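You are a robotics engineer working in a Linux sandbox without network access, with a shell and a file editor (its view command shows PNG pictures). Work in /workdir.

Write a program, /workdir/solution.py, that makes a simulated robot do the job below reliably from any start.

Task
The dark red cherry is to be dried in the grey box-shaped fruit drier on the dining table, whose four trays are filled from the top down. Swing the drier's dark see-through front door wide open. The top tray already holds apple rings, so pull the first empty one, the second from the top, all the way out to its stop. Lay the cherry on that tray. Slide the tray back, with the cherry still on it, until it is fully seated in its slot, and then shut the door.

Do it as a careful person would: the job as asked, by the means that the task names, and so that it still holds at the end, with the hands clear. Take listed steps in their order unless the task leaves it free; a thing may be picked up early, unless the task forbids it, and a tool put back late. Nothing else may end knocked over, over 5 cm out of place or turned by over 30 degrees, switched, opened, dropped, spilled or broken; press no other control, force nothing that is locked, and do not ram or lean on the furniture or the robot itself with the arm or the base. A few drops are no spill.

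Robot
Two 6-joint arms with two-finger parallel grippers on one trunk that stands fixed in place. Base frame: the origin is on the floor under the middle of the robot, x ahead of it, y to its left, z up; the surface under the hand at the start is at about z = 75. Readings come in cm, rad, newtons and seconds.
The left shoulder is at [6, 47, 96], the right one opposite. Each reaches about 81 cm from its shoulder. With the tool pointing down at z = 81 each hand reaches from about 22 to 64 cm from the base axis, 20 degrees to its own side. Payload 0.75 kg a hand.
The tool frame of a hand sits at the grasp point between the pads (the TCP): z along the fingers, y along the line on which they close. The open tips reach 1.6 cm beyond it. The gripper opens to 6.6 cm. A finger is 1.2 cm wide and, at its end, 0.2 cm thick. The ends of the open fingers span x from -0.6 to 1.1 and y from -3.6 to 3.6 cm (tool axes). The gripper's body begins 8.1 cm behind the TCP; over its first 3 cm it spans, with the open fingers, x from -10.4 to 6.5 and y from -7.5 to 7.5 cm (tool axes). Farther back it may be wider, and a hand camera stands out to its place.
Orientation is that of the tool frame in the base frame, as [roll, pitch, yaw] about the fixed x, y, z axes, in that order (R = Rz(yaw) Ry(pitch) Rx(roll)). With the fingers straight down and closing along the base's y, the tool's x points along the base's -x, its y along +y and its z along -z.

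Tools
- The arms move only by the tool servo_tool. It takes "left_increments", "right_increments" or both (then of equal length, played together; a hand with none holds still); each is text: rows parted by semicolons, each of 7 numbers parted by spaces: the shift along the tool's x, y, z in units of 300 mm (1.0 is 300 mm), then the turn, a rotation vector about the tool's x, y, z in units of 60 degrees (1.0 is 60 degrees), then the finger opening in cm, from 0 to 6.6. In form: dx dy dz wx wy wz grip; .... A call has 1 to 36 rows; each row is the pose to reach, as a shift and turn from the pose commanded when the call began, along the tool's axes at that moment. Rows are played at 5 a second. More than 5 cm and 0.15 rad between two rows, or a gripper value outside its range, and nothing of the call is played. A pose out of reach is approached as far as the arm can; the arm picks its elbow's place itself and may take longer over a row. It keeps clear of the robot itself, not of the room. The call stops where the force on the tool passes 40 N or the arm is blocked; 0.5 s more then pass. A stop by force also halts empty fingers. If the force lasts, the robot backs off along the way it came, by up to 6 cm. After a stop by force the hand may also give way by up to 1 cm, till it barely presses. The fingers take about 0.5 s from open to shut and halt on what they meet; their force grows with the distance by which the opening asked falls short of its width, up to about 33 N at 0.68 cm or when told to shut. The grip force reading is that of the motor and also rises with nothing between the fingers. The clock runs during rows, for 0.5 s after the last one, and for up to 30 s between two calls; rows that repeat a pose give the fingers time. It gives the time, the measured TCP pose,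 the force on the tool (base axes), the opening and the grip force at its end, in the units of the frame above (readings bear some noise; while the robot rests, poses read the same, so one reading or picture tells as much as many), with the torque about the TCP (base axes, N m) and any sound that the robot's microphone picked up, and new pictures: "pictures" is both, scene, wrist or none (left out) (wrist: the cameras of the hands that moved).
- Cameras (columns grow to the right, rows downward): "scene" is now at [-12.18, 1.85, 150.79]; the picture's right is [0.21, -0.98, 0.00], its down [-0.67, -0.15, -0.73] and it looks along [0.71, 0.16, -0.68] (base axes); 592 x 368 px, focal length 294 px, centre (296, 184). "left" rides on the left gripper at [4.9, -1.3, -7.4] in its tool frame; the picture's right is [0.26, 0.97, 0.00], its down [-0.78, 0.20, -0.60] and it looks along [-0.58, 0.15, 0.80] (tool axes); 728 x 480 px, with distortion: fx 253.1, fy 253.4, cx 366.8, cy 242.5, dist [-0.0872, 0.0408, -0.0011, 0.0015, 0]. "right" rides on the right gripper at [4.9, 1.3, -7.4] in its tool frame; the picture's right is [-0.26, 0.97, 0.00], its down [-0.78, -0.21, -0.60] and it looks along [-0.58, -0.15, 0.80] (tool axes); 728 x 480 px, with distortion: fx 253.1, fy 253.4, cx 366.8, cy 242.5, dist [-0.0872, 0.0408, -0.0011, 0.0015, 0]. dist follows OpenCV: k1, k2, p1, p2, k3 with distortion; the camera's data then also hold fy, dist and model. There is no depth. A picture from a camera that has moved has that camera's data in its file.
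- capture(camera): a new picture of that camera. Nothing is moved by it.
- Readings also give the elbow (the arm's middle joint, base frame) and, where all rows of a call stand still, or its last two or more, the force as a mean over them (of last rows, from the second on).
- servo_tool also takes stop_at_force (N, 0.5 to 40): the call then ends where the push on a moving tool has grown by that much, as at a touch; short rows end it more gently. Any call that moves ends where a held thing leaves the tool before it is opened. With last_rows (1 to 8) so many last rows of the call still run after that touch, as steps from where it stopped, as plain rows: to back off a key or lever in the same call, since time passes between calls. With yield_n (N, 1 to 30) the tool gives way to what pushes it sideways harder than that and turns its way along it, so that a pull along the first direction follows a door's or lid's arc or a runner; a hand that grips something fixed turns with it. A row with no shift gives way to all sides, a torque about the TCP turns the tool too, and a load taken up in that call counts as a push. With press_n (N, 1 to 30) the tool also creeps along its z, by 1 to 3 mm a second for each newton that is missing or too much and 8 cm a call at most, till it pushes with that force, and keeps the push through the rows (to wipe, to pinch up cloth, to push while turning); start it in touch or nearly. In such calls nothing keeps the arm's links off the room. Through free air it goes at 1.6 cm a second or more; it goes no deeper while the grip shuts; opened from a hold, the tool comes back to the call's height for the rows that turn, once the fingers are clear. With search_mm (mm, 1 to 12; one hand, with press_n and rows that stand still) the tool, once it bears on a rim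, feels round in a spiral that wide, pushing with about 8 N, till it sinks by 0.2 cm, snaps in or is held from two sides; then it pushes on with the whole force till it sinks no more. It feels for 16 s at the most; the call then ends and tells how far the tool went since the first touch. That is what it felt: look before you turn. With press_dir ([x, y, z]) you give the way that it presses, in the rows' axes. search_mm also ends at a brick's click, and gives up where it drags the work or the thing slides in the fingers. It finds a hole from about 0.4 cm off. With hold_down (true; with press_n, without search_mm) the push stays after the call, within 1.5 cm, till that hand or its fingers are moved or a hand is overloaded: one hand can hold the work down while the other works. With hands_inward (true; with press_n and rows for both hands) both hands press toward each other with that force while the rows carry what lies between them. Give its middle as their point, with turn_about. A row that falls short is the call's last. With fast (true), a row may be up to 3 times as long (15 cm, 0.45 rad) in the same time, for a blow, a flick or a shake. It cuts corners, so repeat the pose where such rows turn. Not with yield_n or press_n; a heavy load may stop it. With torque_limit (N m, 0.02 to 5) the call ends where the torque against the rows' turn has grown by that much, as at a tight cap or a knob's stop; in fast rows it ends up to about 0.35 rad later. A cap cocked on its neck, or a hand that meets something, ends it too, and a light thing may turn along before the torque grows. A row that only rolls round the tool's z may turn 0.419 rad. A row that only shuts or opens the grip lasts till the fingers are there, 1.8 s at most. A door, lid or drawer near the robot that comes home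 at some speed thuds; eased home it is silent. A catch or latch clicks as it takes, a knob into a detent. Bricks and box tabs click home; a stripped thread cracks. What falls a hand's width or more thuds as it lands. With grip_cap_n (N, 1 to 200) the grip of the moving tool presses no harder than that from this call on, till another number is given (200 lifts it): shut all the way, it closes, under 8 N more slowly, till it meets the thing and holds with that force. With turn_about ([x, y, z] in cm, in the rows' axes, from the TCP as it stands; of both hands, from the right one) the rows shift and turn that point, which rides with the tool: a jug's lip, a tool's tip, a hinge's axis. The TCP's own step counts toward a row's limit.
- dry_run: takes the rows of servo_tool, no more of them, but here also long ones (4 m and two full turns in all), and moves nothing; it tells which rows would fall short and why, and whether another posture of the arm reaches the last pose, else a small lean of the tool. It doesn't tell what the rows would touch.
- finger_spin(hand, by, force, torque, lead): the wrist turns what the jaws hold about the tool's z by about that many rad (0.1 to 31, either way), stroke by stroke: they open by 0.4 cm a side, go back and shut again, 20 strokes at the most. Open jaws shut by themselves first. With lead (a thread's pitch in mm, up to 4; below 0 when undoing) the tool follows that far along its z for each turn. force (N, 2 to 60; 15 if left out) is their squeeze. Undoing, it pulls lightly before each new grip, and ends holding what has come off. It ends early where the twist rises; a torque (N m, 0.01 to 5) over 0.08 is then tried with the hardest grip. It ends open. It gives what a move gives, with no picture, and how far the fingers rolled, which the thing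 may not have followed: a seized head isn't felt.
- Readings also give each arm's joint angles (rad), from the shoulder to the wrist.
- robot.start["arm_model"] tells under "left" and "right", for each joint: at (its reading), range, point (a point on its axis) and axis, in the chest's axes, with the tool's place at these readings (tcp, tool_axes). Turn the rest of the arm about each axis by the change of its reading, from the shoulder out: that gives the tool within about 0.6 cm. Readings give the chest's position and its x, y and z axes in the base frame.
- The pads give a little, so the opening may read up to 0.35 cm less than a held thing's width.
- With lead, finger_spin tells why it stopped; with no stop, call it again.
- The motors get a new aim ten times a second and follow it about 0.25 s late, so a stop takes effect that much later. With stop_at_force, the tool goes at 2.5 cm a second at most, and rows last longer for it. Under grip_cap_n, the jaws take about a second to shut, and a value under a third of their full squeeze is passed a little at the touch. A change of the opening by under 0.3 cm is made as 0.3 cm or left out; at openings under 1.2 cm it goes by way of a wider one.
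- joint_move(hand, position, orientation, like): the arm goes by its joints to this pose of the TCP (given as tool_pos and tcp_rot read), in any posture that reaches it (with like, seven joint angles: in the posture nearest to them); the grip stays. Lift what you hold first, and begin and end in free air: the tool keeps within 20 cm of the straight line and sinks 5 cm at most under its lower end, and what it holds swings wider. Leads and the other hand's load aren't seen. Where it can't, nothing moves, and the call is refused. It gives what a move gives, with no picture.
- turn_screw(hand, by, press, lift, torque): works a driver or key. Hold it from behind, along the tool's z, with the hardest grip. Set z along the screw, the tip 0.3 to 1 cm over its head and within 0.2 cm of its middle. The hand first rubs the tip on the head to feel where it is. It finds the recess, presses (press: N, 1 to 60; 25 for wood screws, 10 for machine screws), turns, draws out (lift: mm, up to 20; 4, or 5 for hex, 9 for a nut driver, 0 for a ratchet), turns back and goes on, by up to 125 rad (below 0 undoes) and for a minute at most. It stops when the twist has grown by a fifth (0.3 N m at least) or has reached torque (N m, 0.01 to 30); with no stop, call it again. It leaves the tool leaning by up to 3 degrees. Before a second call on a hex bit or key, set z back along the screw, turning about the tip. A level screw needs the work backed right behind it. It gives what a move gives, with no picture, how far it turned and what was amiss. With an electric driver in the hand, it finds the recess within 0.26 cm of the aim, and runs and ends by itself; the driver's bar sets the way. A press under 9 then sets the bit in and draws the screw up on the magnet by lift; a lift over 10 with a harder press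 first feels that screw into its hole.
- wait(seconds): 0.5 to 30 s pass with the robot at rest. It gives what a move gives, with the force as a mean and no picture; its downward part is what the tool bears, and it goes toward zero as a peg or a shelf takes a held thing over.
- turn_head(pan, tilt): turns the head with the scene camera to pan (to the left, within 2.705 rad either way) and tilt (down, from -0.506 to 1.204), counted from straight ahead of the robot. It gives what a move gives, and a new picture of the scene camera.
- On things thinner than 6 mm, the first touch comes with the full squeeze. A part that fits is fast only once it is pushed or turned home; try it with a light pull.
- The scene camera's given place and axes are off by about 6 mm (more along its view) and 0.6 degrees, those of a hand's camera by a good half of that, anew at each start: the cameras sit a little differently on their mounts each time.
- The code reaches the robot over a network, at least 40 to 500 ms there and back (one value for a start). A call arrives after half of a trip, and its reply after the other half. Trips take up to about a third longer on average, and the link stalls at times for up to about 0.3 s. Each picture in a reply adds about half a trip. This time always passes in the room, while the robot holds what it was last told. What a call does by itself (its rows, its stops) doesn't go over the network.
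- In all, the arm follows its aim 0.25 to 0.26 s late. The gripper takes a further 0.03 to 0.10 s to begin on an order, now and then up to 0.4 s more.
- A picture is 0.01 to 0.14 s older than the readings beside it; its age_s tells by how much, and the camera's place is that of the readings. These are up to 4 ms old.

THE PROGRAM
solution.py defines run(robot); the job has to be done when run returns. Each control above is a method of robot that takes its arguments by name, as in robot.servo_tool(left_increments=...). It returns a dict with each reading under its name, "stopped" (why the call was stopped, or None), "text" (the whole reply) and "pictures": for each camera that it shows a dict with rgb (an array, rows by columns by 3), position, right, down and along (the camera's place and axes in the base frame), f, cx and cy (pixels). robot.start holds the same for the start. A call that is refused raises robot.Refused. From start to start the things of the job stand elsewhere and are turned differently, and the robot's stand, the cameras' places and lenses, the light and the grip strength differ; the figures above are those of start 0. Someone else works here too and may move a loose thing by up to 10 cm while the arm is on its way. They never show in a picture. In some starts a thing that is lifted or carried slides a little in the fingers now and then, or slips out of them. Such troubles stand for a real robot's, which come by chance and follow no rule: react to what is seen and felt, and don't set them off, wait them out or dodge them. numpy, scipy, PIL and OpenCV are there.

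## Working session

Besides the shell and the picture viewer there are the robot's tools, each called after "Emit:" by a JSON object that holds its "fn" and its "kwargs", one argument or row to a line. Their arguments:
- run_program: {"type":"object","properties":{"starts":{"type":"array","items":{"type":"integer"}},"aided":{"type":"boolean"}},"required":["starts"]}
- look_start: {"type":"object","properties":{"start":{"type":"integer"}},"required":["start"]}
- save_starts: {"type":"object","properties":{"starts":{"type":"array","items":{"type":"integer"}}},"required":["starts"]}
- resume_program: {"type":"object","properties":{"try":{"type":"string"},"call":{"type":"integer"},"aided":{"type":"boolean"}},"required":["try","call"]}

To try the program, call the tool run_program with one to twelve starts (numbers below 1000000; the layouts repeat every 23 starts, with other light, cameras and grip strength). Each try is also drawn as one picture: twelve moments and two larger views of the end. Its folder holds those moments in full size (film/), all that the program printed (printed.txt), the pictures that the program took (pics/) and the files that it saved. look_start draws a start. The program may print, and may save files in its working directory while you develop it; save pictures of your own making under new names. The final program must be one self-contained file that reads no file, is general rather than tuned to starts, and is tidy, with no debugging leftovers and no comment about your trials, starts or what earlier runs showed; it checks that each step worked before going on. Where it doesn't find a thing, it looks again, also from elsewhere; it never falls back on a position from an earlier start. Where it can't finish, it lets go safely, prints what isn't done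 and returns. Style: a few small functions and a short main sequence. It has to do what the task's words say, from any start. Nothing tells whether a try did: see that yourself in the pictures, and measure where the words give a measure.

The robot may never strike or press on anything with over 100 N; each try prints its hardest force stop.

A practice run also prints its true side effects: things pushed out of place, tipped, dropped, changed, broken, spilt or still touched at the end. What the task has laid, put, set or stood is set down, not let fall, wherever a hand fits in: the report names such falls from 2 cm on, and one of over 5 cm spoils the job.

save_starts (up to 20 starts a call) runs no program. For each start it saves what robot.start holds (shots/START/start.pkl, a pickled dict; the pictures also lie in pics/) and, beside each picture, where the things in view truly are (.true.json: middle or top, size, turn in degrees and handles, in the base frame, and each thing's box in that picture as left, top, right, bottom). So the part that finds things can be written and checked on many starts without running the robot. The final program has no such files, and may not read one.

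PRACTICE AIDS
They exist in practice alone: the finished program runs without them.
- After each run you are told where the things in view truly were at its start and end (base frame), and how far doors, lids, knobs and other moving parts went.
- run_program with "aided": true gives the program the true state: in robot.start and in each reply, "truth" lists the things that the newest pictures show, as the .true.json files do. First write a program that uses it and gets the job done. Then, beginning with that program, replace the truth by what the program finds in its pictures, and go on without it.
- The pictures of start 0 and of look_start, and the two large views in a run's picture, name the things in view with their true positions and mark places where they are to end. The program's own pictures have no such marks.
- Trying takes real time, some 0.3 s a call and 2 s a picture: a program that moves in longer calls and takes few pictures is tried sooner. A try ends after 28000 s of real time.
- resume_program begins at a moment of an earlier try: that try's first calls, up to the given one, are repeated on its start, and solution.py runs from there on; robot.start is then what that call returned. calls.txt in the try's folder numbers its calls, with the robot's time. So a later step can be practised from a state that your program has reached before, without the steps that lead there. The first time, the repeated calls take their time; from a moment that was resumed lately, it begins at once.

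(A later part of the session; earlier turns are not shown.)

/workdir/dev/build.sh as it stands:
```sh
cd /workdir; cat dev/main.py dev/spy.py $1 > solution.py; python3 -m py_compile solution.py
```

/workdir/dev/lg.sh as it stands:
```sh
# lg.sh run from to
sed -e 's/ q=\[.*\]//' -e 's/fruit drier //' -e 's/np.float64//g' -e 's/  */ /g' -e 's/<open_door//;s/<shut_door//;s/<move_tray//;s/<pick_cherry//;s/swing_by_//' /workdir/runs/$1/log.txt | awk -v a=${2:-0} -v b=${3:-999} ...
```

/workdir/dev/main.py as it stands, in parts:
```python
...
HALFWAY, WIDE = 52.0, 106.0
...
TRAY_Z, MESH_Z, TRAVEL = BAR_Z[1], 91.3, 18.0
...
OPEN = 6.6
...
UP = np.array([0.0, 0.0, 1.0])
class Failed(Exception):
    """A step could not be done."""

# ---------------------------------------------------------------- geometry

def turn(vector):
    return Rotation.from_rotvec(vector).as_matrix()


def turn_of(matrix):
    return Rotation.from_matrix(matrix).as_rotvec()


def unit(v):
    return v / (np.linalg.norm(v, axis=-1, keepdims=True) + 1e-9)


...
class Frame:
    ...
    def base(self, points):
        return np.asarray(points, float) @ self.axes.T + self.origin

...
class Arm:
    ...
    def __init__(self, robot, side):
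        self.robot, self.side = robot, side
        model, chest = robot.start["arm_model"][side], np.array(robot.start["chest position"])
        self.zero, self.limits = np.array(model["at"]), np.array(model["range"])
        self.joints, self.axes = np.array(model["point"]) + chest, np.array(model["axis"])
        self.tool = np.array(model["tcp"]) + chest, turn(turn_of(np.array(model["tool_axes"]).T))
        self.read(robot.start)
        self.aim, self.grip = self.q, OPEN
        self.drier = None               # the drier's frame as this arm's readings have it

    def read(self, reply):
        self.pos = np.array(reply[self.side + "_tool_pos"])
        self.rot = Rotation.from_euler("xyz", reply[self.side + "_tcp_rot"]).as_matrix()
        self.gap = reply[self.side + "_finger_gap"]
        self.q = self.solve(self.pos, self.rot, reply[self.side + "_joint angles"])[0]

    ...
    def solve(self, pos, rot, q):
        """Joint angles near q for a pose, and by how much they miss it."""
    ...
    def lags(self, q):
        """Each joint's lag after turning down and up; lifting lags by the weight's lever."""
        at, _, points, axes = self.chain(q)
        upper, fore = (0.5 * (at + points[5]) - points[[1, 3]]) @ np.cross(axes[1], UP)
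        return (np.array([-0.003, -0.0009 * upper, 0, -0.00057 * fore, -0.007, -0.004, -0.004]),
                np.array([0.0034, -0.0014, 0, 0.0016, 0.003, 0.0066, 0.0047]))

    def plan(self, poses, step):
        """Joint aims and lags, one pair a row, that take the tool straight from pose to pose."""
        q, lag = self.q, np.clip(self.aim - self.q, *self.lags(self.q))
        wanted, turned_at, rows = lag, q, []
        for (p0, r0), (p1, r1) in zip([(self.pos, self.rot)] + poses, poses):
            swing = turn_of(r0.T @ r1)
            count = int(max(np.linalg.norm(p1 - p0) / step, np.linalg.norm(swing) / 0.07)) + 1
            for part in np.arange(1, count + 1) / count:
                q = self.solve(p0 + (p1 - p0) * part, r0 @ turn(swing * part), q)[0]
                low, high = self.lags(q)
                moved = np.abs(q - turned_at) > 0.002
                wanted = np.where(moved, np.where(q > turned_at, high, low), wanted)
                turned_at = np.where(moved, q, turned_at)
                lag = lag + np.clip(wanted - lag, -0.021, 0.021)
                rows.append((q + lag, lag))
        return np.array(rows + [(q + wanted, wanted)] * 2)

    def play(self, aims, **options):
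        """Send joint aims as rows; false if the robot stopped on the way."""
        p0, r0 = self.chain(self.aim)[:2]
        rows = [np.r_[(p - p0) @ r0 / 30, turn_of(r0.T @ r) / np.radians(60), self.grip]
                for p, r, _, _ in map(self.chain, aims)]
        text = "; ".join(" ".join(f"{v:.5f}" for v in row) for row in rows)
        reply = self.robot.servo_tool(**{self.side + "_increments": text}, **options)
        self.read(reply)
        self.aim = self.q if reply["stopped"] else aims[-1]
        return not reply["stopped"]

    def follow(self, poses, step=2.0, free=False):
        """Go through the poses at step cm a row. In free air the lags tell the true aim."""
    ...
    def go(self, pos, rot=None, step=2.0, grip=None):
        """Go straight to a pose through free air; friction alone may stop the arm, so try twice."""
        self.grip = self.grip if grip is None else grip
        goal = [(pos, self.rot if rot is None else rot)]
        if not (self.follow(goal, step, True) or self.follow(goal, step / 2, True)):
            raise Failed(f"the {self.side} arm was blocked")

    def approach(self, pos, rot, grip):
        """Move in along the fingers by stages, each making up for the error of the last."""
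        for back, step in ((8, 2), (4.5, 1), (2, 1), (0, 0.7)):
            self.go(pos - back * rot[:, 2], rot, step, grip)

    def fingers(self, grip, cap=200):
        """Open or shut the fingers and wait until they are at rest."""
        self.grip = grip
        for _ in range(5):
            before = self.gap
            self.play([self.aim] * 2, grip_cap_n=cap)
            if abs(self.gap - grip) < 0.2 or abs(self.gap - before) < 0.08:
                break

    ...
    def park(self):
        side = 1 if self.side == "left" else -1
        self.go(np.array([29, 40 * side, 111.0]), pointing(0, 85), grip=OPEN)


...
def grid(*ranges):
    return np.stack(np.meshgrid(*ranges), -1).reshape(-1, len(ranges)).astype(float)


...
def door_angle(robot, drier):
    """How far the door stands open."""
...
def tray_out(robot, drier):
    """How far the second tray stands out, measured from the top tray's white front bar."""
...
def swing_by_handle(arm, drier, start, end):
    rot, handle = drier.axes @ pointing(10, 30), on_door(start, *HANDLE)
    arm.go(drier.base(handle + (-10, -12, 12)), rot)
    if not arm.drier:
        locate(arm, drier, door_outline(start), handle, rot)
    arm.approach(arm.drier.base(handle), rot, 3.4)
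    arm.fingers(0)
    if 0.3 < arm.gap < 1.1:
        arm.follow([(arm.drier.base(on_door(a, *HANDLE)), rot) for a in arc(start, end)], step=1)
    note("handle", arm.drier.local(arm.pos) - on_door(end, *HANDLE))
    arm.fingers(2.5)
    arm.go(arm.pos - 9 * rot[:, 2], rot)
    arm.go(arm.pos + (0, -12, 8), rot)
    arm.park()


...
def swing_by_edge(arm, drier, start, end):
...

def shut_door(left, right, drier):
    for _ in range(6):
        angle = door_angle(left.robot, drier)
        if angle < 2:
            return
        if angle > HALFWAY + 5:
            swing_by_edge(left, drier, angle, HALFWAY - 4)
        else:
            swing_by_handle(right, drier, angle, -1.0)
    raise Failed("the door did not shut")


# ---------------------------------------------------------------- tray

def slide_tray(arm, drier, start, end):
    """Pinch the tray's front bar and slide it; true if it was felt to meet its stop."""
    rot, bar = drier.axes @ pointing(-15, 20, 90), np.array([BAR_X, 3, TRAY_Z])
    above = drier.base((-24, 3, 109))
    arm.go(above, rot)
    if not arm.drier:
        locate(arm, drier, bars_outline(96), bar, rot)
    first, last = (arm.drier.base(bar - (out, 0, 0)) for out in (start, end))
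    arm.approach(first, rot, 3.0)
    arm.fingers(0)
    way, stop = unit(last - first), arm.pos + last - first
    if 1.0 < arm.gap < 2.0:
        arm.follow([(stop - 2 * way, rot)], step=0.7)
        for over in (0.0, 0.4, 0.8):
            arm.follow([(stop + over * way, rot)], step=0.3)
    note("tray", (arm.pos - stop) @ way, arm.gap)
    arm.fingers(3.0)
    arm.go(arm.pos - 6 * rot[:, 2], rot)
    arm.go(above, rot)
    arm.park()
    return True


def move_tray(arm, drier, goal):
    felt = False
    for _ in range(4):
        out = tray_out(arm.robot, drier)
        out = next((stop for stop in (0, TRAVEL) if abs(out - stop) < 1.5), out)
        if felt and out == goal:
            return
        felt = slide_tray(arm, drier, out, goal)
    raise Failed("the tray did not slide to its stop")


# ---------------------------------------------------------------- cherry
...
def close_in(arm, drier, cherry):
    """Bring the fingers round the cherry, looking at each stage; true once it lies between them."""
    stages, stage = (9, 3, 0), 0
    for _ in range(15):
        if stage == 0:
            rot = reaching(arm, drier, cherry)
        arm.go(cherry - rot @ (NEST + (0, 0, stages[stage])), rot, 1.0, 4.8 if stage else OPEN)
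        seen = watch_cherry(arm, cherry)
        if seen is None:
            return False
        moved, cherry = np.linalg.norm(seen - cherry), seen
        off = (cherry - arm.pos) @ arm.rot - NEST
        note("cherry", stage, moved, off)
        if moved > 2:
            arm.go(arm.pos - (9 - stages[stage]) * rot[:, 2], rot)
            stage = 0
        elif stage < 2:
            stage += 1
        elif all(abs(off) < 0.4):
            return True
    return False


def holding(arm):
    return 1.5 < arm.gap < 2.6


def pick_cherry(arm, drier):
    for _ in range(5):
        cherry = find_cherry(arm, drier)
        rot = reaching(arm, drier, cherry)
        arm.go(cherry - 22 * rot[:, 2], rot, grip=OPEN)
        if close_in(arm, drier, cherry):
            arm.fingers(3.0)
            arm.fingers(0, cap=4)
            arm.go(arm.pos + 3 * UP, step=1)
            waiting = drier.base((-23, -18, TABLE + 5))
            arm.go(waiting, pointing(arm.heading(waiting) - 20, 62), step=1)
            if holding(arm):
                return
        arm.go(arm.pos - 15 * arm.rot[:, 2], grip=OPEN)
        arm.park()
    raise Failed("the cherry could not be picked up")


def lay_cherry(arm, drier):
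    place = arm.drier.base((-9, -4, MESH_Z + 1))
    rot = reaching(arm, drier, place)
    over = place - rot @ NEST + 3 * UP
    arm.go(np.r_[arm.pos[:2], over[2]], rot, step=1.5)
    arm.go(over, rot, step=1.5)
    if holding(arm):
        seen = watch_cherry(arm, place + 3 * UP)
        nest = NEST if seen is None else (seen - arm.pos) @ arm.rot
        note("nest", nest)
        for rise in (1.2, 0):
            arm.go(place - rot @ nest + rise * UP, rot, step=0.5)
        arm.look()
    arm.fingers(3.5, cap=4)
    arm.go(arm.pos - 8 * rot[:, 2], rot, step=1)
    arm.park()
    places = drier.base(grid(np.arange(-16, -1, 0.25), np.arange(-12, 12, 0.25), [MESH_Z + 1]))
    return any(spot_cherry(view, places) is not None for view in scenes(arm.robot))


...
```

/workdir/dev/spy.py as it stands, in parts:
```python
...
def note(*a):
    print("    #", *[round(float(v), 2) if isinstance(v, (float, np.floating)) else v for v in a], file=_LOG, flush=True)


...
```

View /workdir/dev/a.png

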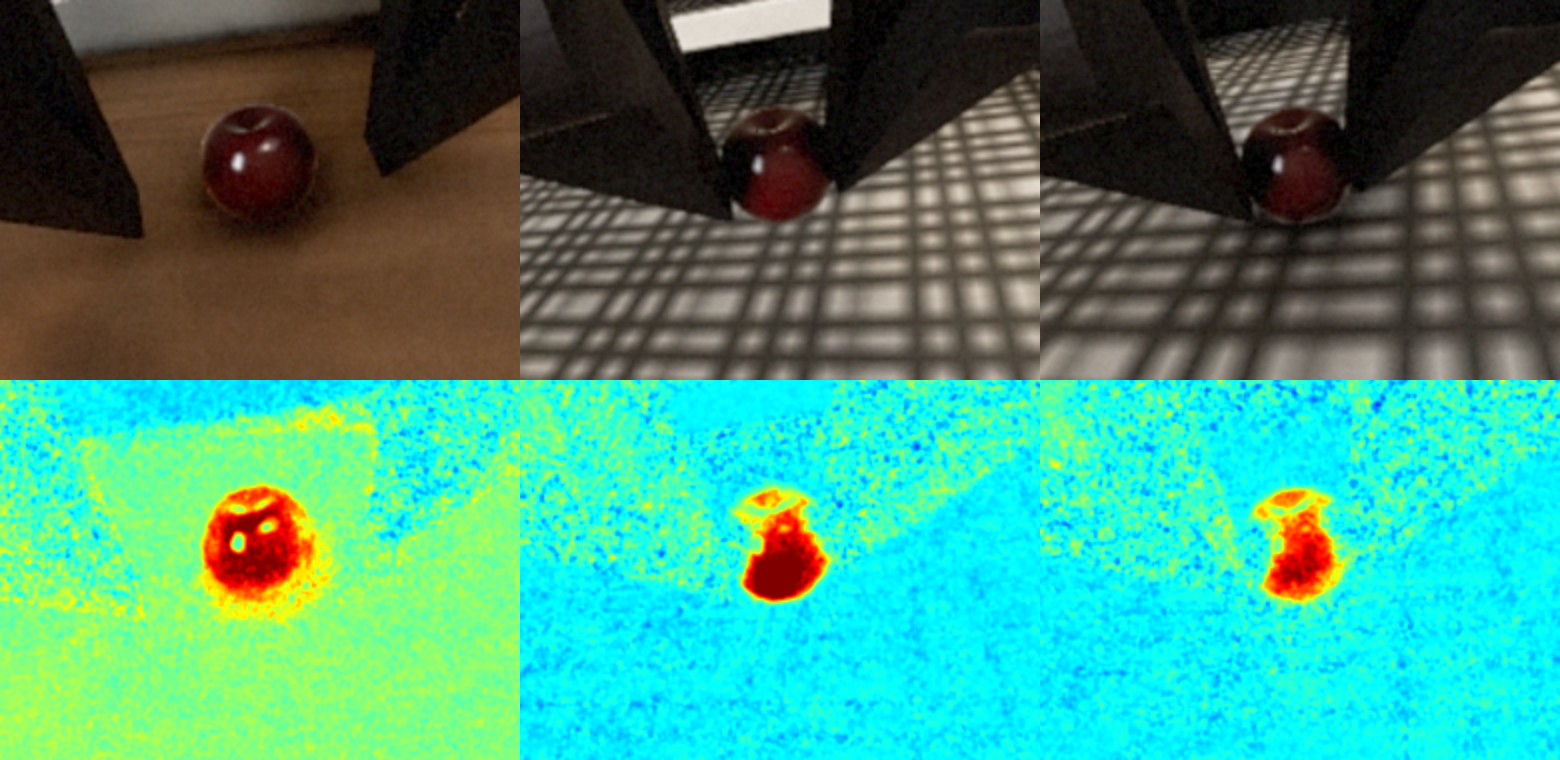

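```bash
cd /workdir; python3 - <<'E'
s=open('dev/main.py').read()
def cut(a,b,new):
    global s
    i=s.index(a); j=s.index(b,i) if b else len(s)
    s=s[:i]+new+s[j:]
cut('    def plan(self','    def play(self','''    def plan(self, poses, step):
        """Joint aims and lags, one pair a row, that take the tool straight from pose to pose.

        Where a joint turns back, the tool waits while the aim crosses over to the other lag.
        """
        q, turned_at, rows = self.q, self.q, []
        lag = np.clip(self.aim - q, *self.lags(q))
        for (p0, r0), (p1, r1) in zip([(self.pos, self.rot)] + poses, poses):
            swing = turn_of(r0.T @ r1)
            count = int(max(np.linalg.norm(p1 - p0) / step, np.linalg.norm(swing) / 0.07)) + 1
            for part in np.arange(1, count + 1) / count:
                last, q = q, self.solve(p0 + (p1 - p0) * part, r0 @ turn(swing * part), q)[0]
                low, high = self.lags(q)
                moved = np.abs(q - turned_at) > 0.002
                wanted = np.where(moved, np.where(q > turned_at, high, low), lag)
                turned_at = np.where(moved, q, turned_at)
                while np.abs(wanted - lag).max() > 0.006:
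                    lag = lag + np.clip(wanted - lag, -0.021, 0.021)
                    rows.append((last + lag, lag))
                lag = wanted
                rows.append((q + lag, lag))
        return np.array(rows + rows[-1:])

''')
s=s.replace('''        self.read(reply)
        self.aim = self.q if''','''        self.read(reply)
        self.clicked |= "click" in reply["text"]
        self.aim = self.q if''')
s=s.replace("self.aim, self.grip = self.q, OPEN\n","self.aim, self.grip, self.clicked = self.q, OPEN, False\n")
s=s.replace('''    def fingers(self''','''    def withdraw(self, grip):
        """Stop pressing, let go and move out along the fingers, slowly at first."""
        self.follow([(self.pos, self.rot)])
        self.fingers(grip)
        start, rot = self.pos, self.rot
        for back, step in ((2.5, 0.5), (8, 2)):
            self.go(start - back * rot[:, 2], rot, step)

    def fingers(self''')
s=s.replace('''    arm.fingers(2.5)
    arm.go(arm.pos - 9 * rot[:, 2], rot)
''','''    arm.withdraw(2.5)
''')
cut('def shut_door','# ------','''def shut_door(left, right, drier):
    right.clicked, beyond = False, 0
    for _ in range(7):
        angle = door_angle(left.robot, drier)
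        if angle < 3 and (right.clicked or beyond > 2):
            return
        if angle > HALFWAY + 5:
            swing_by_edge(left, drier, angle, HALFWAY - 4)
        else:
            beyond = min(beyond + 1, 3)
            swing_by_handle(right, drier, max(angle, 0), -beyond)
    raise Failed("the door did not shut")


''')
cut('''    way, stop = unit(last''','# ------','''    way, stop = unit(last - first), arm.pos + last - first
    if 1.0 < arm.gap < 2.0:
        arm.follow([(stop - 1.5 * way, rot)], step=0.7)
        arm.follow([(stop + 0.6 * way, rot)], step=0.3)
    done = 1.0 < arm.gap < 2.0 and (stop - arm.pos) @ way < 0.4
    note("tray", (arm.pos - stop) @ way, arm.gap)
    arm.withdraw(3.2)
    arm.go(above, rot)
    arm.park()
    return done


def move_tray(arm, drier, goal):
    felt = False
    for _ in range(5):
        out = tray_out(arm.robot, drier)
        if felt and (out > TRAVEL - 1.5 if goal else out < 0.4):
            return
        out = TRAVEL if out > TRAVEL - 1.5 else out if out > 0.4 else 0
        felt = slide_tray(arm, drier, out, goal)
    raise Failed("the tray did not slide to its stop")


''')
s=s.replace('''    first, last = (arm.drier.base(bar - (out, 0, 0)) for out in (start, end))
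    arm.approach(first, rot, 3.0)
''','''    first, last = (arm.drier.base(bar - (out, 0, 0)) for out in (start, end))
    arm.approach(first, rot, 3.0)
''')
s=s.replace("way, stop = unit(last - first), arm.pos + last - first","way, stop = drier.axes[:, 0] * (-1 if end else 1), arm.pos + last - first")
s=s.replace('''    if 1.0 < arm.gap < 2.0:
        arm.follow([(stop - 1.5 * way, rot)], step=0.7)
''','''    if 1.0 < arm.gap < 2.0:
        if abs(end - start) > 2:
            arm.follow([(stop - 1.5 * way, rot)], step=0.7)
''')
s=s.replace("4.8 if stage else OPEN","5.6 if stage else OPEN")
s=s.replace('''        if seen is None:
            return False
        moved''','''        if seen is None:
            return stage == 2
        moved''')
s=s.replace("all(abs(off) < 0.4)","all(abs(off) < (0.4, 0.8, 0.5))")
cut('''    if holding(arm):
        seen = watch''','''    places = drier.base(grid(np.arange(-16''','''    if holding(arm):
        for rise in (1.2, -0.1):
            arm.go(over + (rise - 3) * UP, rot, step=0.5)
    arm.fingers(3.5, cap=4)
    arm.withdraw(4.5)
    arm.park()
''')
open('dev/main.py','w').write(s)
E
python3 dev/sim.py 4 | cut -c1-150; sh dev/build.sh
```

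```text
(4,) {} [58. -2.  0.] [-8. -8. 76.]
   parkl             hull=19.23 hdoor=11.26 link=26.59 ldoor=18.08 q5= 1.06 lim= 0.47 D=56.23 dq= 0.10 arms=22.36 miss= 0.00
   parkr             hull=12.93 hdoor=16.13 link=19.61 ldoor=22.33 q5= 0.39 lim= 0.54 D=54.65 dq= 0.30 arms=37.62 miss= 0.00
   swing_by_handler  hull= 6.33 hdoor= 5.20 link=11.12 ldoor= 9.28 q5= 0.34 lim= 0.62 D=45.68 dq= 0.26 arms=33.09 miss= 0.00
   swing_by_edgel    hull=13.17 hdoor= 5.31 link=22.15 ldoor= 9.82 q5= 0.91 lim= 0.55 D=57.27 dq= 0.10 arms=28.12 miss= 0.00
   pick_cherryr      hull= 2.21 hdoor=18.78 link=12.57 ldoor=27.11 q5= 0.24 lim= 0.42 D=50.01 dq= 0.09 arms=42.22 miss= 0.00
   slide_trayl       hull= 1.71 hdoor= 4.42 link= 8.39 ldoor= 4.93 q5= 0.55 lim= 0.33 D=55.00 dq= 0.09 arms= 8.92 miss= 0.00
   lay_cherryr       hull= 4.78 hdoor=15.13 link=11.71 ldoor=23.48 q5= 0.28 lim= 0.55 D=56.44 dq= 0.23 arms=36.56 miss= 0.00
```

Emit:
{"fn": "run_program", "kwargs": {
  "starts": [4,3,20],
  "aided": true
}}

```text
start 4: the program crashed; ended at 27 s after 12 calls; force stops 2, the hardest at 40 N; side effects: drier door is still touched; picture: runs/011_start4/film.png
truly, at the start (base frame, cm): fruit drier door middle [58.3, -2.2, 91.2], turned to 0.2 degrees (shut 0.0, open 110.0); raclette cheese slice middle [47.0, -28.0, 77.7], turned -48.0 degrees; raclette cheese slice middle [47.0, -28.0, 77.1], turned -62.0 degrees; raclette cheese slice middle [47.0, -28.0, 76.5], turned -76.0 degrees; raclette cheese slice middle [47.0, -28.0, 75.9], turned -90.0 degrees; cheese plate middle [47.0, -28.0, 75.9], turned -90.0 degrees; bread roll middle [44.0, -45.5, 77.3]; fruit drier heat dial middle [57.0, -11.0, 78.2], turned to 0.0 degrees (shut 0.0, open 200.0);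 bread roll middle [55.0, -45.5, 77.3]; pepper mill head middle [73.0, -32.0, 88.3], turned to -0.0 degrees (shut 0.0, open 360.0); fork middle [47.0, 30.5, 75.1], turned -90.0 degrees
truly, at the end (base frame, cm): fruit drier door middle [59.4, -3.2, 91.2], turned to -0.0 degrees (shut 0.0, open 110.0); cherry middle [49.0, -6.8, 76.0], turned -125.0 degrees; fruit drier heat dial middle [58.4, -12.1, 78.2], turned to 0.0 degrees (shut 0.0, open 200.0); fruit drier middle [74.0, -2.3, 88.1], turned -87.0 degrees; raclette cheese slice middle [47.0, -28.0, 77.7], turned -48.0 degrees; raclette cheese slice middle [47.0, -28.0, 77.1], turned -62.0 degrees; raclette cheese slice middle [47.0, -28.0, 76.5], turned -76.0 degrees; pepper mill head middle [73.0, -32.0, 88.3], turned to -0.0 degrees (shut 0.0, open 360.0); raclette cheese slice middle [47.0, -28.0, 75.9], turned -90.0 degrees; cheese plate middle [47.0, -28.0, 75.9], turned -90.0 degrees; pepper mill middle [73.0, -32.0, 80.6], turned -90.0 degrees; bread roll middle [55.0, -45.5, 77.3]; bread roll middle [44.0, -45.5, 77.3]; wine glass middle [66.0, 27.0, 83.2], turned -90.0 degrees; fork middle [47.0, 30.5, 75.1], turned -90.0 degrees
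truly, parts that move: fruit drier door turns from 0 (shut) to 110 (open) degrees: 0.2 at the start, -0 to 0.2 on the way, -0 at the end; fruit drier heat dial turns from 0 (shut) to 200 (open) degrees: 0 at the start, 0 to 0 on the way, 0 at the end; pepper mill head turns from 0 (shut) to 360 (open) degrees: -0 at the start, -0 to -0 on the way, -0 at the end; crpe maker heat dial turns from 0 (shut) to 220 (open) degrees: 0 at the start, 0 to 0 on the way, 0 at the end
Traceback (most recent call last):
  File "solution.py", line 741, in run
    _run(Spy(robot))
    ~~~~^^^^^^^^^^^^
  File "solution.py", line 682, in run
    open_door(left, right, drier)
    ~~~~~~~~~^^^^^^^^^^^^^^^^^^^^
  File "solution.py", line 530, in open_door
    swing_by_handle(right, drier, angle if angle > 4 else 0, HALFWAY + 3)
    ~~~~~~~~~~~~~~~^^^^^^^^^^^^^^^^^^^^^^^^^^^^^^^^^^^^^^^^^^^^^^^^^^^^^^
  File "solution.py", line 492, in swing_by_handle
    arm.approach(arm.drier.base(handle), rot, 3.4)
    ~~~~~~~~~~~~^^^^^^^^^^^^^^^^^^^^^^^^^^^^^^^^^^
  File "solution.py", line 192, in approach
    self.go(pos - back * rot[:, 2], rot, step, grip)
    ~~~~~~~^^^^^^^^^^^^^^^^^^^^^^^^^^^^^^^^^^^^^^^^^
  File "solution.py", line 187, in go
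    raise Failed(f"the {self.side} arm was blocked")
<run_path>.Failed: the right arm was blocked

start 3: the program ran to its end; ended at 310 s after 114 calls; force stops 2, the hardest at 40 N; side effects: none; picture: runs/011_start3/film.png
truly, at the start (base frame, cm): fruit drier door middle [63.3, 7.8, 91.2], turned to 0.2 degrees (shut 0.0, open 110.0); cherry middle [36.7, -10.8, 76.0], turned -55.0 degrees; raclette cheese slice middle [52.0, -18.0, 77.7], turned -48.0 degrees; raclette cheese slice middle [52.0, -18.0, 77.1], turned -62.0 degrees; raclette cheese slice middle [52.0, -18.0, 76.5], turned -76.0 degrees; raclette cheese slice middle [52.0, -18.0, 75.9], turned -90.0 degrees; cheese plate middle [52.0, -18.0, 75.9], turned -90.0 degrees
truly, at the end (base frame, cm): fruit drier door middle [63.3, 7.7, 91.2], turned to 0.0 degrees (shut 0.0, open 110.0); fruit drier upper tray middle [75.8, 8.0, 91.2], slid to 0.31 (shut 0.0, open 18.0); fruit drier upper tray top [77.6, 8.0, 91.3], turned 90.0 degrees; bread roll middle [49.0, -35.5, 77.3]; fork middle [52.0, 40.5, 75.1], turned -90.0 degrees; fork middle [51.0, -44.5, 75.1], turned -90.0 degrees
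truly, parts that move: fruit drier door turns from 0 (shut) to 110 (open) degrees: 0.2 at the start, -0 to 104.2 on the way, 0 at the end; fruit drier heat dial turns from 0 (shut) to 200 (open) degrees: 0 at the start, 0 to 0 on the way, 0 at the end; pepper mill head turns from 0 (shut) to 360 (open) degrees: -0 at the start, -0 to -0 on the way, -0 at the end; fruit drier upper tray slides from 0 (shut) to 180 (open) mm: 0.4 at the start, 0 to 180 on the way, 3.1 at the end; fruit drier top tray slides from 0 (shut) to 180 (open) mm: 0.5 at the start, -0 to 0.6 on the way, 0.6 at the end; fruit drier lower tray slides from 0 (shut) to 180 (open) mm: 0.2 at the start, 0.2 to 0.2 on the way, 0.2 at the end; fruit drier bottom tray slides from 0 (shut) to 180 (open) mm: 0 at the start, 0 to 0 on the way, 0 at the end

start 20: the program ran to its end; ended at 380 s after 144 calls; force stops 3, the hardest at 40 N; side effects: none; picture: runs/011_start20/film.png
truly, at the start (base frame, cm): fruit drier door middle [53.3, 7.8, 91.2], turned to 0.2 degrees (shut 0.0, open 110.0); cherry middle [24.0, 0.0, 76.0], turned -112.0 degrees; raclette cheese slice middle [42.0, -18.0, 77.7], turned -48.0 degrees; raclette cheese slice middle [42.0, -18.0, 77.1], turned -62.0 degrees; raclette cheese slice middle [42.0, -18.0, 76.5], turned -76.0 degrees; raclette cheese slice middle [42.0, -18.0, 75.9], turned -90.0 degrees; cheese plate middle [42.0, -18.0, 75.9], turned -90.0 degrees; wine glass middle [61.0, 37.0, 83.2], turned -90.0 degrees; fork middle [42.0, 40.5, 75.1], turned -90.0 degrees; fruit drier heat dial middle [51.9, -1.0, 78.2], turned to 0.0 degrees (shut 0.0, open 200.0); bread roll middle [39.0, -35.5, 77.3]; fruit drier middle [68.0, 8.0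, 88.1], turned -90.0 degrees
truly, at the end (base frame, cm): fruit drier door middle [53.3, 8.5, 91.2], turned to 0.0 degrees (shut 0.0, open 110.0); fruit drier upper tray middle [66.0, 8.4, 91.2], slid to 0.15 (shut 0.0, open 18.0); fruit drier upper tray top [67.8, 8.3, 91.3], turned 89.0 degrees; bread roll middle [39.0, -35.5, 77.3]; fork middle [42.0, 40.5, 75.1], turned -90.0 degrees; fork middle [41.0, -44.5, 75.1], turned -90.0 degrees; bread roll middle [50.0, -35.5, 77.3]; raclette cheese slice middle [42.0, -18.0, 77.7], turned -48.0 degrees; wine glass middle [61.0, 37.0, 83.2], turned -90.0 degrees; raclette cheese slice middle [42.0, -18.0, 77.1], turned -62.0 degrees; dinner plate middle [41.0, -60.0, 75.9], turned -90.0 degrees; raclette cheese slice middle [42.0, -18.0, 76.5], turned -76.0 degrees; raclette cheese slice middle [42.0, -18.0, 75.9], turned -90.0 degrees; cheese plate middle [42.0, -18.0, 75.9], turned -90.0 degrees
truly, parts that move: fruit drier door turns from 0 (shut) to 110 (open) degrees: 0.2 at the start, -0 to 110 on the way, 0 at the end; fruit drier heat dial turns from 0 (shut) to 200 (open) degrees: 0 at the start, 0 to 0 on the way, 0 at the end; pepper mill head turns from 0 (shut) to 360 (open) degrees: -0 at the start, -0 to -0 on the way, -0 at the end; fruit drier upper tray slides from 0 (shut) to 180 (open) mm: 0.4 at the start, -0 to 180 on the way, 1.5 at the end; fruit drier top tray slides from 0 (shut) to 180 (open) mm: 0.5 at the start, -0 to 0.6 on the way, 0 at the end; fruit drier lower tray slides from 0 (shut) to 180 (open) mm: 0.2 at the start, 0.2 to 0.2 on the way, 0.2 at the end; fruit drier bottom tray slides from 0 (shut) to 180 (open) mm: 0 at the start, 0 to 0 on the way, 0 at the end
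```

```bash
cd /workdir; sh dev/lg.sh 011_start4 1 12; grep STOP runs/011_start*/log.txt | sed -e 's/ q=/ q=/' | cut -c1-330; grep -h "# sight\|# drier\|# tray \|# door\|# handle" runs/011_start3/log.txt | tr '\n' '|';echo; grep -h "# sight\|# drier\|# tray \|# door\|# handle" runs/011_start20/log.txt | tr '\n' '|'; ls runs/011_start4/pics
```

```text
[1] park t=4.8 L n=21 p=[ 28.95 40.11 111.34] F=[11.2 -5.1 8.3] gap=6.59 gf=0.0 | T door (0.2, [58.1, 12.9, 85.0]) | # err [-0.05 0.11 0.34]
[2] park t=8.1 R n=13 p=[ 28.9 -40.18 111.33] F=[10.5 4.6 6.8] gap=6.59 gf=0.0 | # err [-0.1 -0.18 0.33]
[3] find_drier t=9.3 | # drier [ 0. 0. -0.01 59.44 -2.39 0. ] 0.72
[4] door_angle t=11.2 | T cherry [49.0, -6.8, 76.0] | # door 1.5 0.57
[5] handle t=15.1 R n=16 p=[ 46.98 -26.12 103.64] F=[1. 1.1 5.7] gap=6.59 gf=0.1 | # err [-0.03 0.2 0.14]
[6] locate<handle t=17.6 R n=9 p=[ 48.69 -15.77 96.59] F=[ -8.6 -10.9 1.2] gap=6.59 gf=0.0 | # err [0.15 0.06 0.09]
[7] look<sight<locate<handle t=None | # sight right [ 2.24 -2.15 3.29] [1.63 1.75 0.2 ] 0.43 0.45
[8] approach<handle t=19.4 R n=4 p=[ 51.78 -13.84 95.57] F=[-11.6 -9.9 2. ] gap=3.4 gf=0.1 | # err [-0.1 -0.04 -0.13]
[9] approach<handle t=21.6 R n=8 p=[ 54.89 -13.26 93.9 ] F=[-11.6 -9. 3. ] gap=3.4 gf=0.1 | # err [ 0.02 0.03 -0.05]
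[10] approach<handle t=23.3 R n=5 p=[ 55.53 -11.58 91.84] F=[-31. -11.9 4.4] gap=3.36 gf=0.0 | T door (-0.0, [58.1, 12.7, 85.0]) | # err [-1.47 1.34 -0.86]
[11] approach<handle t=24.5 R n=6 p=[ 56.57 -11.96 91.54] F=[10.9 6.7 -2.1] gap=3.44 gf=1.2 STOP stopped in row 3 (right hand): the force on the tool passed its limit at 40 N (the readings are from after the stop); the commanded p | T door (0.0, [58.3, 11.9, 85.0])
[12] approach<handle t=26.5 R n=9 p=[ 57.04 -11.96 91.81] F=[ 0.4 0.3 -0.1] gap=3.46 gf=1.7 STOP stopped in row 7 (right hand): the force on the tool passed its limit at 40 N (the readings are from after the stop); the commanded p | T door (-0.0, [58.4, 11.9, 85.0])
runs/011_start20/log.txt:[84] slide_tray<move_tray t=221.5 L n=10 p=[54.22  8.54 91.57] F=[-4.4  2.   0.2] gap=1.46 gf=33.2 q=[ 0.84  0.6   1.65 -1.98  0.59  0.76] STOP stopped in row 10 (left hand): the force on the tool passed its limit at 40 N (the readings are from after the stop); the commanded pose is now the measured one
runs/011_start20/log.txt:[122] swing_by_handle<shut_door t=326.2 R n=34 p=[40.7   2.06 91.31] F=[3.8 9.6 1.5] gap=0.3 gf=33.4 q=[ 1.19  0.62  1.5  -1.35  0.78  1.77] STOP stopped in row 26 (right hand): the force on the tool passed its limit at 40 N (the readings are from after the stop); the commanded pose is now the measured o
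runs/011_start20/log.txt:[137] swing_by_handle<shut_door t=363.5 R n=20 p=[50.77 -2.06 91.33] F=[ 9.1 12.1  0.1] gap=0.43 gf=32.3 q=[ 0.99  0.69  1.36 -1.29  0.71  1.69] STOP stopped in row 20 (right hand): the force on the tool passed its limit at 40 N (the readings are from after the stop); the commanded pose is now the measur
runs/011_start3/log.txt:[83] slide_tray<move_tray t=220.5 L n=10 p=[64.07  8.75 91.7 ] F=[ 4.5 -5.7  0.6] gap=1.48 gf=32.5 q=[ 0.7   0.8   1.27 -1.83  0.42  0.5 ] STOP stopped in row 10 (left hand): the force on the tool passed its limit at 40 N (the readings are from after the stop); the commanded pose is now the measured one
runs/011_start3/log.txt:[107] swing_by_handle<shut_door t=293.1 R n=35 p=[59.24 -3.97 90.87] F=[11.9  9.9  0.8] gap=0.41 gf=32.8 q=[ 0.84  0.83  1.11 -1.16  0.62  1.38] STOP stopped in row 32 (right hand): the force on the tool passed its limit at 40 N (the readings are from after the stop); the commanded pose is now the measure
runs/011_start4/log.txt:[11] approach<swing_by_handle<open_door t=24.5 R n=6 p=[ 56.57 -11.96  91.54] F=[10.9  6.7 -2.1] gap=3.44 gf=1.2 q=[ 0.76  0.57  1.57 -1.48  0.48  1.78] STOP stopped in row 3 (right hand): the force on the tool passed its limit at 40 N (the readings are from after the stop); the commanded pose is now the 
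runs/011_start4/log.txt:[12] approach<swing_by_handle<open_door t=26.5 R n=9 p=[ 57.04 -11.96  91.81] F=[ 0.4  0.3 -0.1] gap=3.46 gf=1.7 q=[ 0.75  0.57  1.55 -1.45  0.48  1.76] STOP stopped in row 7 (right hand): the force on the tool passed its limit at 40 N (the readings are from after the stop); the commanded pose is now the 
    # drier [-0.   -0.   -0.   62.67  7.2  -0.  ] 0.78|    # door -1.5 0.57|    # sight right [-2.77 -1.4  -0.21] [ 1.5   0.42 -0.25] 0.58 0.6|    # handle [ 0.42 -0.5   0.08]|    # door 52.0 0.4|    # door 102.5 0.51|    # sight left [-1.92  1.34  0.7 ] [-0.79 -1.19 -0.36] 0.83 0.85|    # tray 0.04 1.53|    # tray 0.21 1.48|    # door 103.0 0.52|    # door 47.0 0.42|    # handle [-3.05  0.43 -0.37]|    # door -1.5 0.57|
    # drier [ 0.    0.   -0.   52.83  8.7   0.  ] 0.81|    # door -1.0 0.6|    # sight right [-1.98 -2.13  1.17] [0.61 0.72 0.01] 0.49 0.52|    # handle [-0.21  0.01  0.16]|    # door 53.0 0.31|    # door 107.0 0.57|    # sight left [-1.47  0.53 -0.69] [-0.69 -3.42 -0.49] 0.83 0.89|    # sight left [-1.65  0.04 -1.04] [-0.84 -2.89 -0.6 ] 0.89 0.92|    # tray 0.01 1.5|    # tray 0.08 1.46|    # door 107.5 0.57|    # door 51.5 0.35|    # handle [-20.61  12.09  -0.06]|    # door 49.5 0.4|    # handle [-11.37   4.7   -0.2 ]|    # door 24.5 0.46|    # handle [-1.77  0.61 -0.18]|    # door -1.0 0.54|000_left.json
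000_left.png
000_right.json
000_right.png
000_scene.json
000_scene.png
004_scene.json
004_scene.png
005_scene.json
005_scene.png
009_right.json
009_right.png
```

```bash
cd /workdir; sh dev/lg.sh 011_start3 8 15; sh dev/lg.sh 011_start3 80 87;  sh dev/lg.sh 011_start3 103 110; echo; sh dev/lg.sh 011_start20 10 15; sh dev/lg.sh 011_start20 81 87;  sh dev/lg.sh 011_start20 104 139 | grep -v "park<"
```

```text
[8] approach<handle t=23.2 R n=4 p=[55.08 -5.58 95.32] F=[-14.6 -14.9 1. ] gap=3.4 gf=0.0 | # err [ 0.09 -0.03 0.08]
[9] approach<handle t=25.1 R n=5 p=[58.04 -4.86 93.43] F=[-16.4 -15.6 1.8] gap=3.4 gf=0.0 | # err [ 0.06 0.18 -0.06]
[10] approach<handle t=26.7 R n=4 p=[60.15 -4.73 92.3 ] F=[-17.4 -18.1 2.8] gap=3.4 gf=0.1 | # err [ 0.03 -0.06 0.06]
[11] approach<handle t=28.3 R n=4 p=[61.83 -4.44 91.12] F=[-19. -18.9 4.3] gap=3.4 gf=0.1 | # err [ 0.01 -0.06 -0.12]
[12] fingers<handle t=29.7 R n=2 p=[62.01 -4.57 91.12] F=[-15.7 -15.4 5. ] gap=0.52 gf=32.8 | T door (-0.0, [63.1, 22.9, 85.0])
[13] fingers<handle t=31.0 R n=2 p=[62.02 -4.56 91.12] F=[-14.9 -15.6 4.9] gap=0.52 gf=33.1
[14] handle t=35.8 R n=20 p=[49.38 0.05 91.34] F=[ 5. 5.4 -13.4] gap=0.46 gf=32.7 | T door (29.4, [63.1, 22.9, 85.0])
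[15] handle t=40.5 R n=19 p=[41.28 8.64 91.32] F=[ -3.1 -22.8 2.3] gap=0.43 gf=32.7 | T door (55.1, [63.0, 22.8, 85.0]) | # err [ 0.41 -0.51 0.08] | # handle [ 0.42 -0.5 0.08]

[80] fingers<slide_tray t=210.5 L n=2 p=[45.83 8.99 91.61] F=[-6. 9.2 4.9] gap=1.55 gf=33.3 | T upper tray (17.96, [[46.9, 8.0, 92.0]])
[81] fingers<slide_tray t=211.7 L n=2 p=[45.86 8.99 91.61] F=[-5.4 10. 5.5] gap=1.55 gf=33.3 | T upper tray (17.93, [[47.0, 8.0, 92.0]]) | T cherry [54.3, 4.3, 92.3]
[82] slide_tray t=217.8 L n=26 p=[62.32 8.89 91.73] F=[-15.3 10.7 5.2] gap=1.54 gf=32.3 | T upper tray (1.51, [[63.4, 8.0, 92.0]]) | T cherry [70.7, 4.3, 92.3] | # err [-0.04 -0.03 0.12]
[83] slide_tray t=220.5 L n=10 p=[64.07 8.75 91.7 ] F=[ 4.5 -5.7 0.6] gap=1.48 gf=32.5 STOP stopped in row 10 (left hand): the force on the tool passed its limit at 40 N (the readings are from after the stop); the commanded pose i | T upper tray (-0.0, [[64.9, 8.0, 92.0]]) | T cherry [72.2, 4.3, 92.3] | # tray 0.21 1.48
[84] withdraw<slide_tray t=221.8 L n=2 p=[64.06 8.75 91.71] F=[ 3.4 -3. -1.9] gap=1.48 gf=32.9 | # err [-0.01 0. 0.01]
[85] fingers<withdraw<slide_tray t=223.6 L n=2 p=[64.04 8.73 91.69] F=[-1.7 2.9 0.3] gap=3.15 gf=0.0
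[86] withdraw<slide_tray t=226.4 L n=10 p=[61.67 9.12 93.96] F=[ 18.3 -13.8 -8.6] gap=3.14 gf=0.2 | T upper tray (0.31, [[64.6, 8.0, 92.0]]) | T cherry [71.9, 4.3, 92.3] | # err [-0.1 -0.23 1.41]
[87] withdraw<slide_tray t=228.1 L n=4 p=[56.9 10.78 94.93] F=[ 13.8 -12.3 -6.9] gap=3.16 gf=0.1 | # err [0.11 0.08 0.49]

[103] approach<handle t=281.3 R n=4 p=[41.26 5.67 92.41] F=[ -8.7 -21. 3.1] gap=3.37 gf=0.0 | # err [ 0.01 -0.05 0.17]
[104] approach<handle t=283.2 R n=5 p=[42.91 6.03 91.06] F=[-10.2 -23.1 2.4] gap=3.37 gf=0.1 | T door (47.0, [63.0, 22.9, 85.0]) | # err [-0.04 0.02 -0.18]
[105] fingers<handle t=284.6 R n=2 p=[42.94 6.05 91.07] F=[ -8.4 -16. 2.9] gap=0.46 gf=32.7 | T door (48.2, [63.0, 22.9, 85.0])
[106] fingers<handle t=285.9 R n=2 p=[42.94 6.07 91.07] F=[ -8.7 -15.9 2.7] gap=0.46 gf=33.0
[107] handle t=293.1 R n=35 p=[59.24 -3.97 90.87] F=[11.9 9.9 0.8] gap=0.41 gf=32.8 STOP stopped in row 32 (right hand): the force on the tool passed its limit at 40 N (the readings are from after the stop); the commanded pose is  | T door (6.7, [63.0, 22.9, 85.0]) | # handle [-3.05 0.43 -0.37]
[108] withdraw<handle t=294.3 R n=2 p=[59.15 -3.97 90.89] F=[12.7 11.9 0.1] gap=0.41 gf=33.2 | T door (6.9, [63.0, 22.9, 85.0]) | # err [-0.09 0. 0.02]
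[109] fingers<withdraw<handle t=296.1 R n=2 p=[59.11 -3.84 90.98] F=[4.5 5.2 0.5] gap=2.51 gf=0.4 | T door (3.0, [63.0, 22.9, 85.0])
[110] withdraw<handle t=299.1 R n=11 p=[56.7 -4.07 94.14] F=[17.2 18.5 -5.5] gap=2.51 gf=0.1 heard: click | T door (0.0, [63.0, 22.9, 85.0]) | # err [-0.28 0.14 1.9 ]


[10] approach<handle t=26.1 R n=5 p=[49.4 -2.84 92.32] F=[ -9.2 -13.2 3.9] gap=3.39 gf=0.0 | # err [-0.02 0.04 -0.19]
[11] approach<handle t=27.7 R n=4 p=[50.91 -2.52 91.43] F=[-13. -15.6 2.9] gap=3.39 gf=0.1 | T door (-0.0, [53.1, 22.9, 85.0]) | # err [-0.22 0.06 -0.08]
[12] fingers<handle t=29.1 R n=2 p=[51.16 -2.79 91.43] F=[-17. -17.9 5.2] gap=0.43 gf=32.5
[13] fingers<handle t=30.3 R n=2 p=[51.16 -2.78 91.42] F=[-15.4 -15.9 5.5] gap=0.43 gf=33.0
[14] handle t=38.4 R n=36 p=[29.92 10.88 91.67] F=[ -4.4 -25.4 4.3] gap=0.37 gf=33.0 | T door (56.3, [53.1, 22.9, 85.0]) | # err [-0.21 0.01 0.16] | # handle [-0.21 0.01 0.16]
[15] withdraw<handle t=39.6 R n=2 p=[29.91 10.89 91.67] F=[ -4.6 -24.2 3.5] gap=0.37 gf=33.3 | # err [-0.01 0.01 0. ]

[81] fingers<slide_tray t=211.5 L n=2 p=[36.13 8.71 91.58] F=[-3. 8.9 3.5] gap=1.57 gf=33.1 | T upper tray (17.96, [[37.0, 8.2, 92.0]]) | T cherry [45.1, 4.9, 92.3]
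[82] fingers<slide_tray t=212.8 L n=2 p=[36.14 8.71 91.58] F=[-3.1 8.3 3.1] gap=1.55 gf=33.3 | T upper tray (17.95, [[37.0, 8.2, 92.0]])
[83] slide_tray t=218.6 L n=25 p=[52.57 8.6 91.61] F=[-12.6 10. 2.5] gap=1.54 gf=32.6 | T upper tray (1.51, [[53.4, 8.1, 92.0]]) | T cherry [61.5, 4.8, 92.3] | # err [-0.07 -0.1 0.03]
[84] slide_tray t=221.5 L n=10 p=[54.22 8.54 91.57] F=[-4.4 2. 0.2] gap=1.46 gf=33.2 STOP stopped in row 10 (left hand): the force on the tool passed its limit at 40 N (the readings are from after the stop); the commanded pose is  | T upper tray (-0.0, [[55.0, 8.1, 92.0]]) | T cherry [63.0, 4.8, 92.3] | # tray 0.08 1.46
[85] withdraw<slide_tray t=222.7 L n=2 p=[54.21 8.54 91.58] F=[-3.5 0.7 0.3] gap=1.46 gf=33.0 | # err [-0.01 0. 0.01]
[86] fingers<withdraw<slide_tray t=224.1 L n=2 p=[54.15 8.51 91.52] F=[ 1.5 -4.1 -0.9] gap=3.1 gf=0.0
[87] withdraw<slide_tray t=226.8 L n=9 p=[51.96 9.01 93.75] F=[ 13. -13.5 -6.5] gap=3.15 gf=0.0 | T upper tray (0.15, [[54.8, 8.1, 92.0]]) | T cherry [62.9, 4.8, 92.3] | # err [ 0.07 -0.12 1.36]

[104] approach<handle t=281.0 R n=4 p=[29.38 9.18 92.54] F=[ -4.8 -21.1 1.7] gap=3.39 gf=0.1 | T door (51.9, [53.1, 23.0, 85.0]) | # err [0.09 0.01 0.03]
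[105] approach<handle t=282.7 R n=4 p=[31.04 9.44 91.46] F=[ -3.7 -21.5 2.7] gap=3.39 gf=0.1 | T door (50.1, [53.1, 23.0, 85.0]) | # err [ 0.05 -0.03 -0.05]
[106] fingers<handle t=284.1 R n=2 p=[31.05 9.48 91.45] F=[ -5.5 -22.7 1.9] gap=0.3 gf=33.4 | T door (52.2, [53.1, 23.0, 85.0])
[107] fingers<handle t=285.3 R n=2 p=[31. 9.49 91.45] F=[ -4.6 -20.2 2.6] gap=0.3 gf=33.3 | # handle [-20.61 12.09 -0.06]
[108] withdraw<handle t=286.5 R n=2 p=[30.99 9.5 91.45] F=[ -2.8 -10.8 3.2] gap=0.3 gf=33.3 | T door (52.3, [53.1, 23.0, 85.0]) | # err [-0.01 0.01 0. ]
[109] fingers<withdraw<handle t=288.0 R n=2 p=[31. 9.51 91.44] F=[-2.4 -9.3 2.8] gap=2.51 gf=0.1 | T door (49.9, [53.1, 23.0, 85.0])
[110] withdraw<handle t=290.8 R n=10 p=[28.78 9.06 92.62] F=[ 3.6 23.5 -5.8] gap=2.51 gf=0.1 | # err [-0.08 -0.07 -0.06]
[111] withdraw<handle t=292.4 R n=4 p=[24.06 8.14 95.26] F=[ 1.3 12.8 -6.6] gap=2.51 gf=0.0 | # err [-0.1 -0.16 -0.15]
[112] handle t=295.9 R n=13 p=[ 24.2 -3.82 103.26] F=[ 1.5 17.5 -2. ] gap=2.51 gf=0.0 | # err [0.14 0.04 0. ]
[114] door_angle t=302.8 | # door 49.5 0.4
[115] handle t=308.7 R n=24 p=[ 20.95 -4.02 103.26] F=[ 2.9 -14.2 -2.4] gap=6.59 gf=0.0 | # err [ 0.05 0.01 -0.24]
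[116] approach<handle t=311.9 R n=12 p=[24.7 7.48 95.23] F=[ -2.3 -20. 1.2] gap=3.39 gf=0.0 | # err [-0. -0.01 -0.28]
[117] approach<handle t=314.1 R n=7 p=[27.76 8.04 93.87] F=[ -2. -19.8 1.1] gap=3.39 gf=0.1 | # err [0.07 0.03 0.11]
[118] approach<handle t=315.9 R n=5 p=[29.85 8.4 92.51] F=[ -3.7 -21.7 2.6] gap=3.39 gf=0.0 | # err [0.03 0.01 0. ]
[119] approach<handle t=317.6 R n=4 p=[31.5 8.59 91.49] F=[ -4.2 -19. 1.9] gap=3.39 gf=0.1 | T door (48.3, [53.1, 23.0, 85.0]) | # err [-0.03 -0.1 -0.02]
[120] fingers<handle t=319.0 R n=2 p=[31.52 8.63 91.47] F=[ -5.4 -23.1 3.2] gap=0.34 gf=33.2 | T door (50.0, [53.1, 23.0, 85.0])
[121] fingers<handle t=320.2 R n=2 p=[31.51 8.65 91.46] F=[ -6.8 -24.2 3.3] gap=0.34 gf=32.9 | T door (50.1, [53.1, 23.0, 85.0])
[122] handle t=326.2 R n=34 p=[40.7 2.06 91.31] F=[3.8 9.6 1.5] gap=0.3 gf=33.4 STOP stopped in row 26 (right hand): the force on the tool passed its limit at 40 N (the readings are from after the stop); the commanded pose is now  | T door (23.3, [53.8, 23.9, 85.0]) | T upper tray (0.15, [[55.0, 9.0, 92.0]]) | T cherry [62.9, 5.4, 92.3] | # handle [-11.37 4.7 -0.2 ]
[123] withdraw<handle t=327.4 R n=2 p=[40.69 2.06 91.31] F=[ 0.2 0.7 -2.5] gap=0.3 gf=32.9 | # err [-0.01 0. 0. ]
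[124] fingers<withdraw<handle t=328.8 R n=2 p=[40.6 2.07 91.24] F=[ 0.9 3.4 -0.9] gap=2.51 gf=0.1 | T door (22.3, [53.5, 23.6, 85.0]) | T upper tray (0.15, [[54.8, 8.7, 92.0]]) | T cherry [62.8, 5.2, 92.3]
[125] withdraw<handle t=331.6 R n=10 p=[38.72 1.4 93.74] F=[ 7.2 17. -6.6] gap=2.51 gf=0.2 | T door (22.2, [53.5, 23.6, 85.0]) | # err [ 0.2 -0.09 1.24]
[126] withdraw<handle t=333.2 R n=4 p=[33.85 0.1 95.27] F=[ 6.2 17.2 -4.8] gap=2.51 gf=0.1 | # err [-0.09 -0.1 0. ]
[127] handle t=336.3 R n=11 p=[ 33.87 -11.89 103.31] F=[ 4.5 16. -1.7] gap=2.51 gf=0.1 | # err [0.02 0.01 0.04]
[129] door_angle t=342.5 | # door 24.5 0.46
[130] handle t=347.4 R n=20 p=[ 29.67 -11.86 103.33] F=[ -0.5 -12.7 -1.1] gap=6.59 gf=0.1 | # err [ 0.1 0.01 -0.17]
[131] approach<handle t=350.5 R n=11 p=[33.36 -0.33 95.34] F=[ -5.4 -15.3 1.9] gap=3.39 gf=0.1 | # err [-0.01 0.02 -0.17]
[132] approach<handle t=352.5 R n=6 p=[36.38 0.11 93.72] F=[ -5.6 -14.7 3.2] gap=3.39 gf=0.1 | # err [ 0.02 -0.06 -0.04]
[133] approach<handle t=354.3 R n=5 p=[38.58 0.58 92.48] F=[ -6.8 -15.2 2.7] gap=3.39 gf=0.0 | # err [ 0.09 0.04 -0.03]
[134] approach<handle t=355.9 R n=4 p=[40.17 0.85 91.47] F=[ -7.4 -14.5 3.2] gap=3.39 gf=0.1 | T door (21.9, [53.5, 23.6, 85.0]) | # err [-0.02 0.01 -0.04]
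[135] fingers<handle t=357.5 R n=2 p=[40.2 0.87 91.47] F=[ -7. -15.3 2.7] gap=0.75 gf=32.9 | T door (21.8, [53.5, 23.6, 85.0])
[136] fingers<handle t=358.7 R n=2 p=[40.26 0.86 91.47] F=[ -6.5 -14. 2.7] gap=0.75 gf=32.7
[137] handle t=363.5 R n=20 p=[50.77 -2.06 91.33] F=[ 9.1 12.1 0.1] gap=0.43 gf=32.3 STOP stopped in row 20 (right hand): the force on the tool passed its limit at 40 N (the readings are from after the stop); the commanded pose is | T door (-0.0, [53.5, 23.6, 85.0]) | # handle [-1.77 0.61 -0.18]
[138] withdraw<handle t=364.7 R n=2 p=[50.75 -2.06 91.33] F=[ 7.5 8.7 -1.2] gap=0.43 gf=32.6 | # err [-0.02 0. 0. ]
[139] fingers<withdraw<handle t=366.1 R n=2 p=[50.56 -2. 91.2 ] F=[ 5.5 8.8 -1.1] gap=2.53 gf=0.1
```

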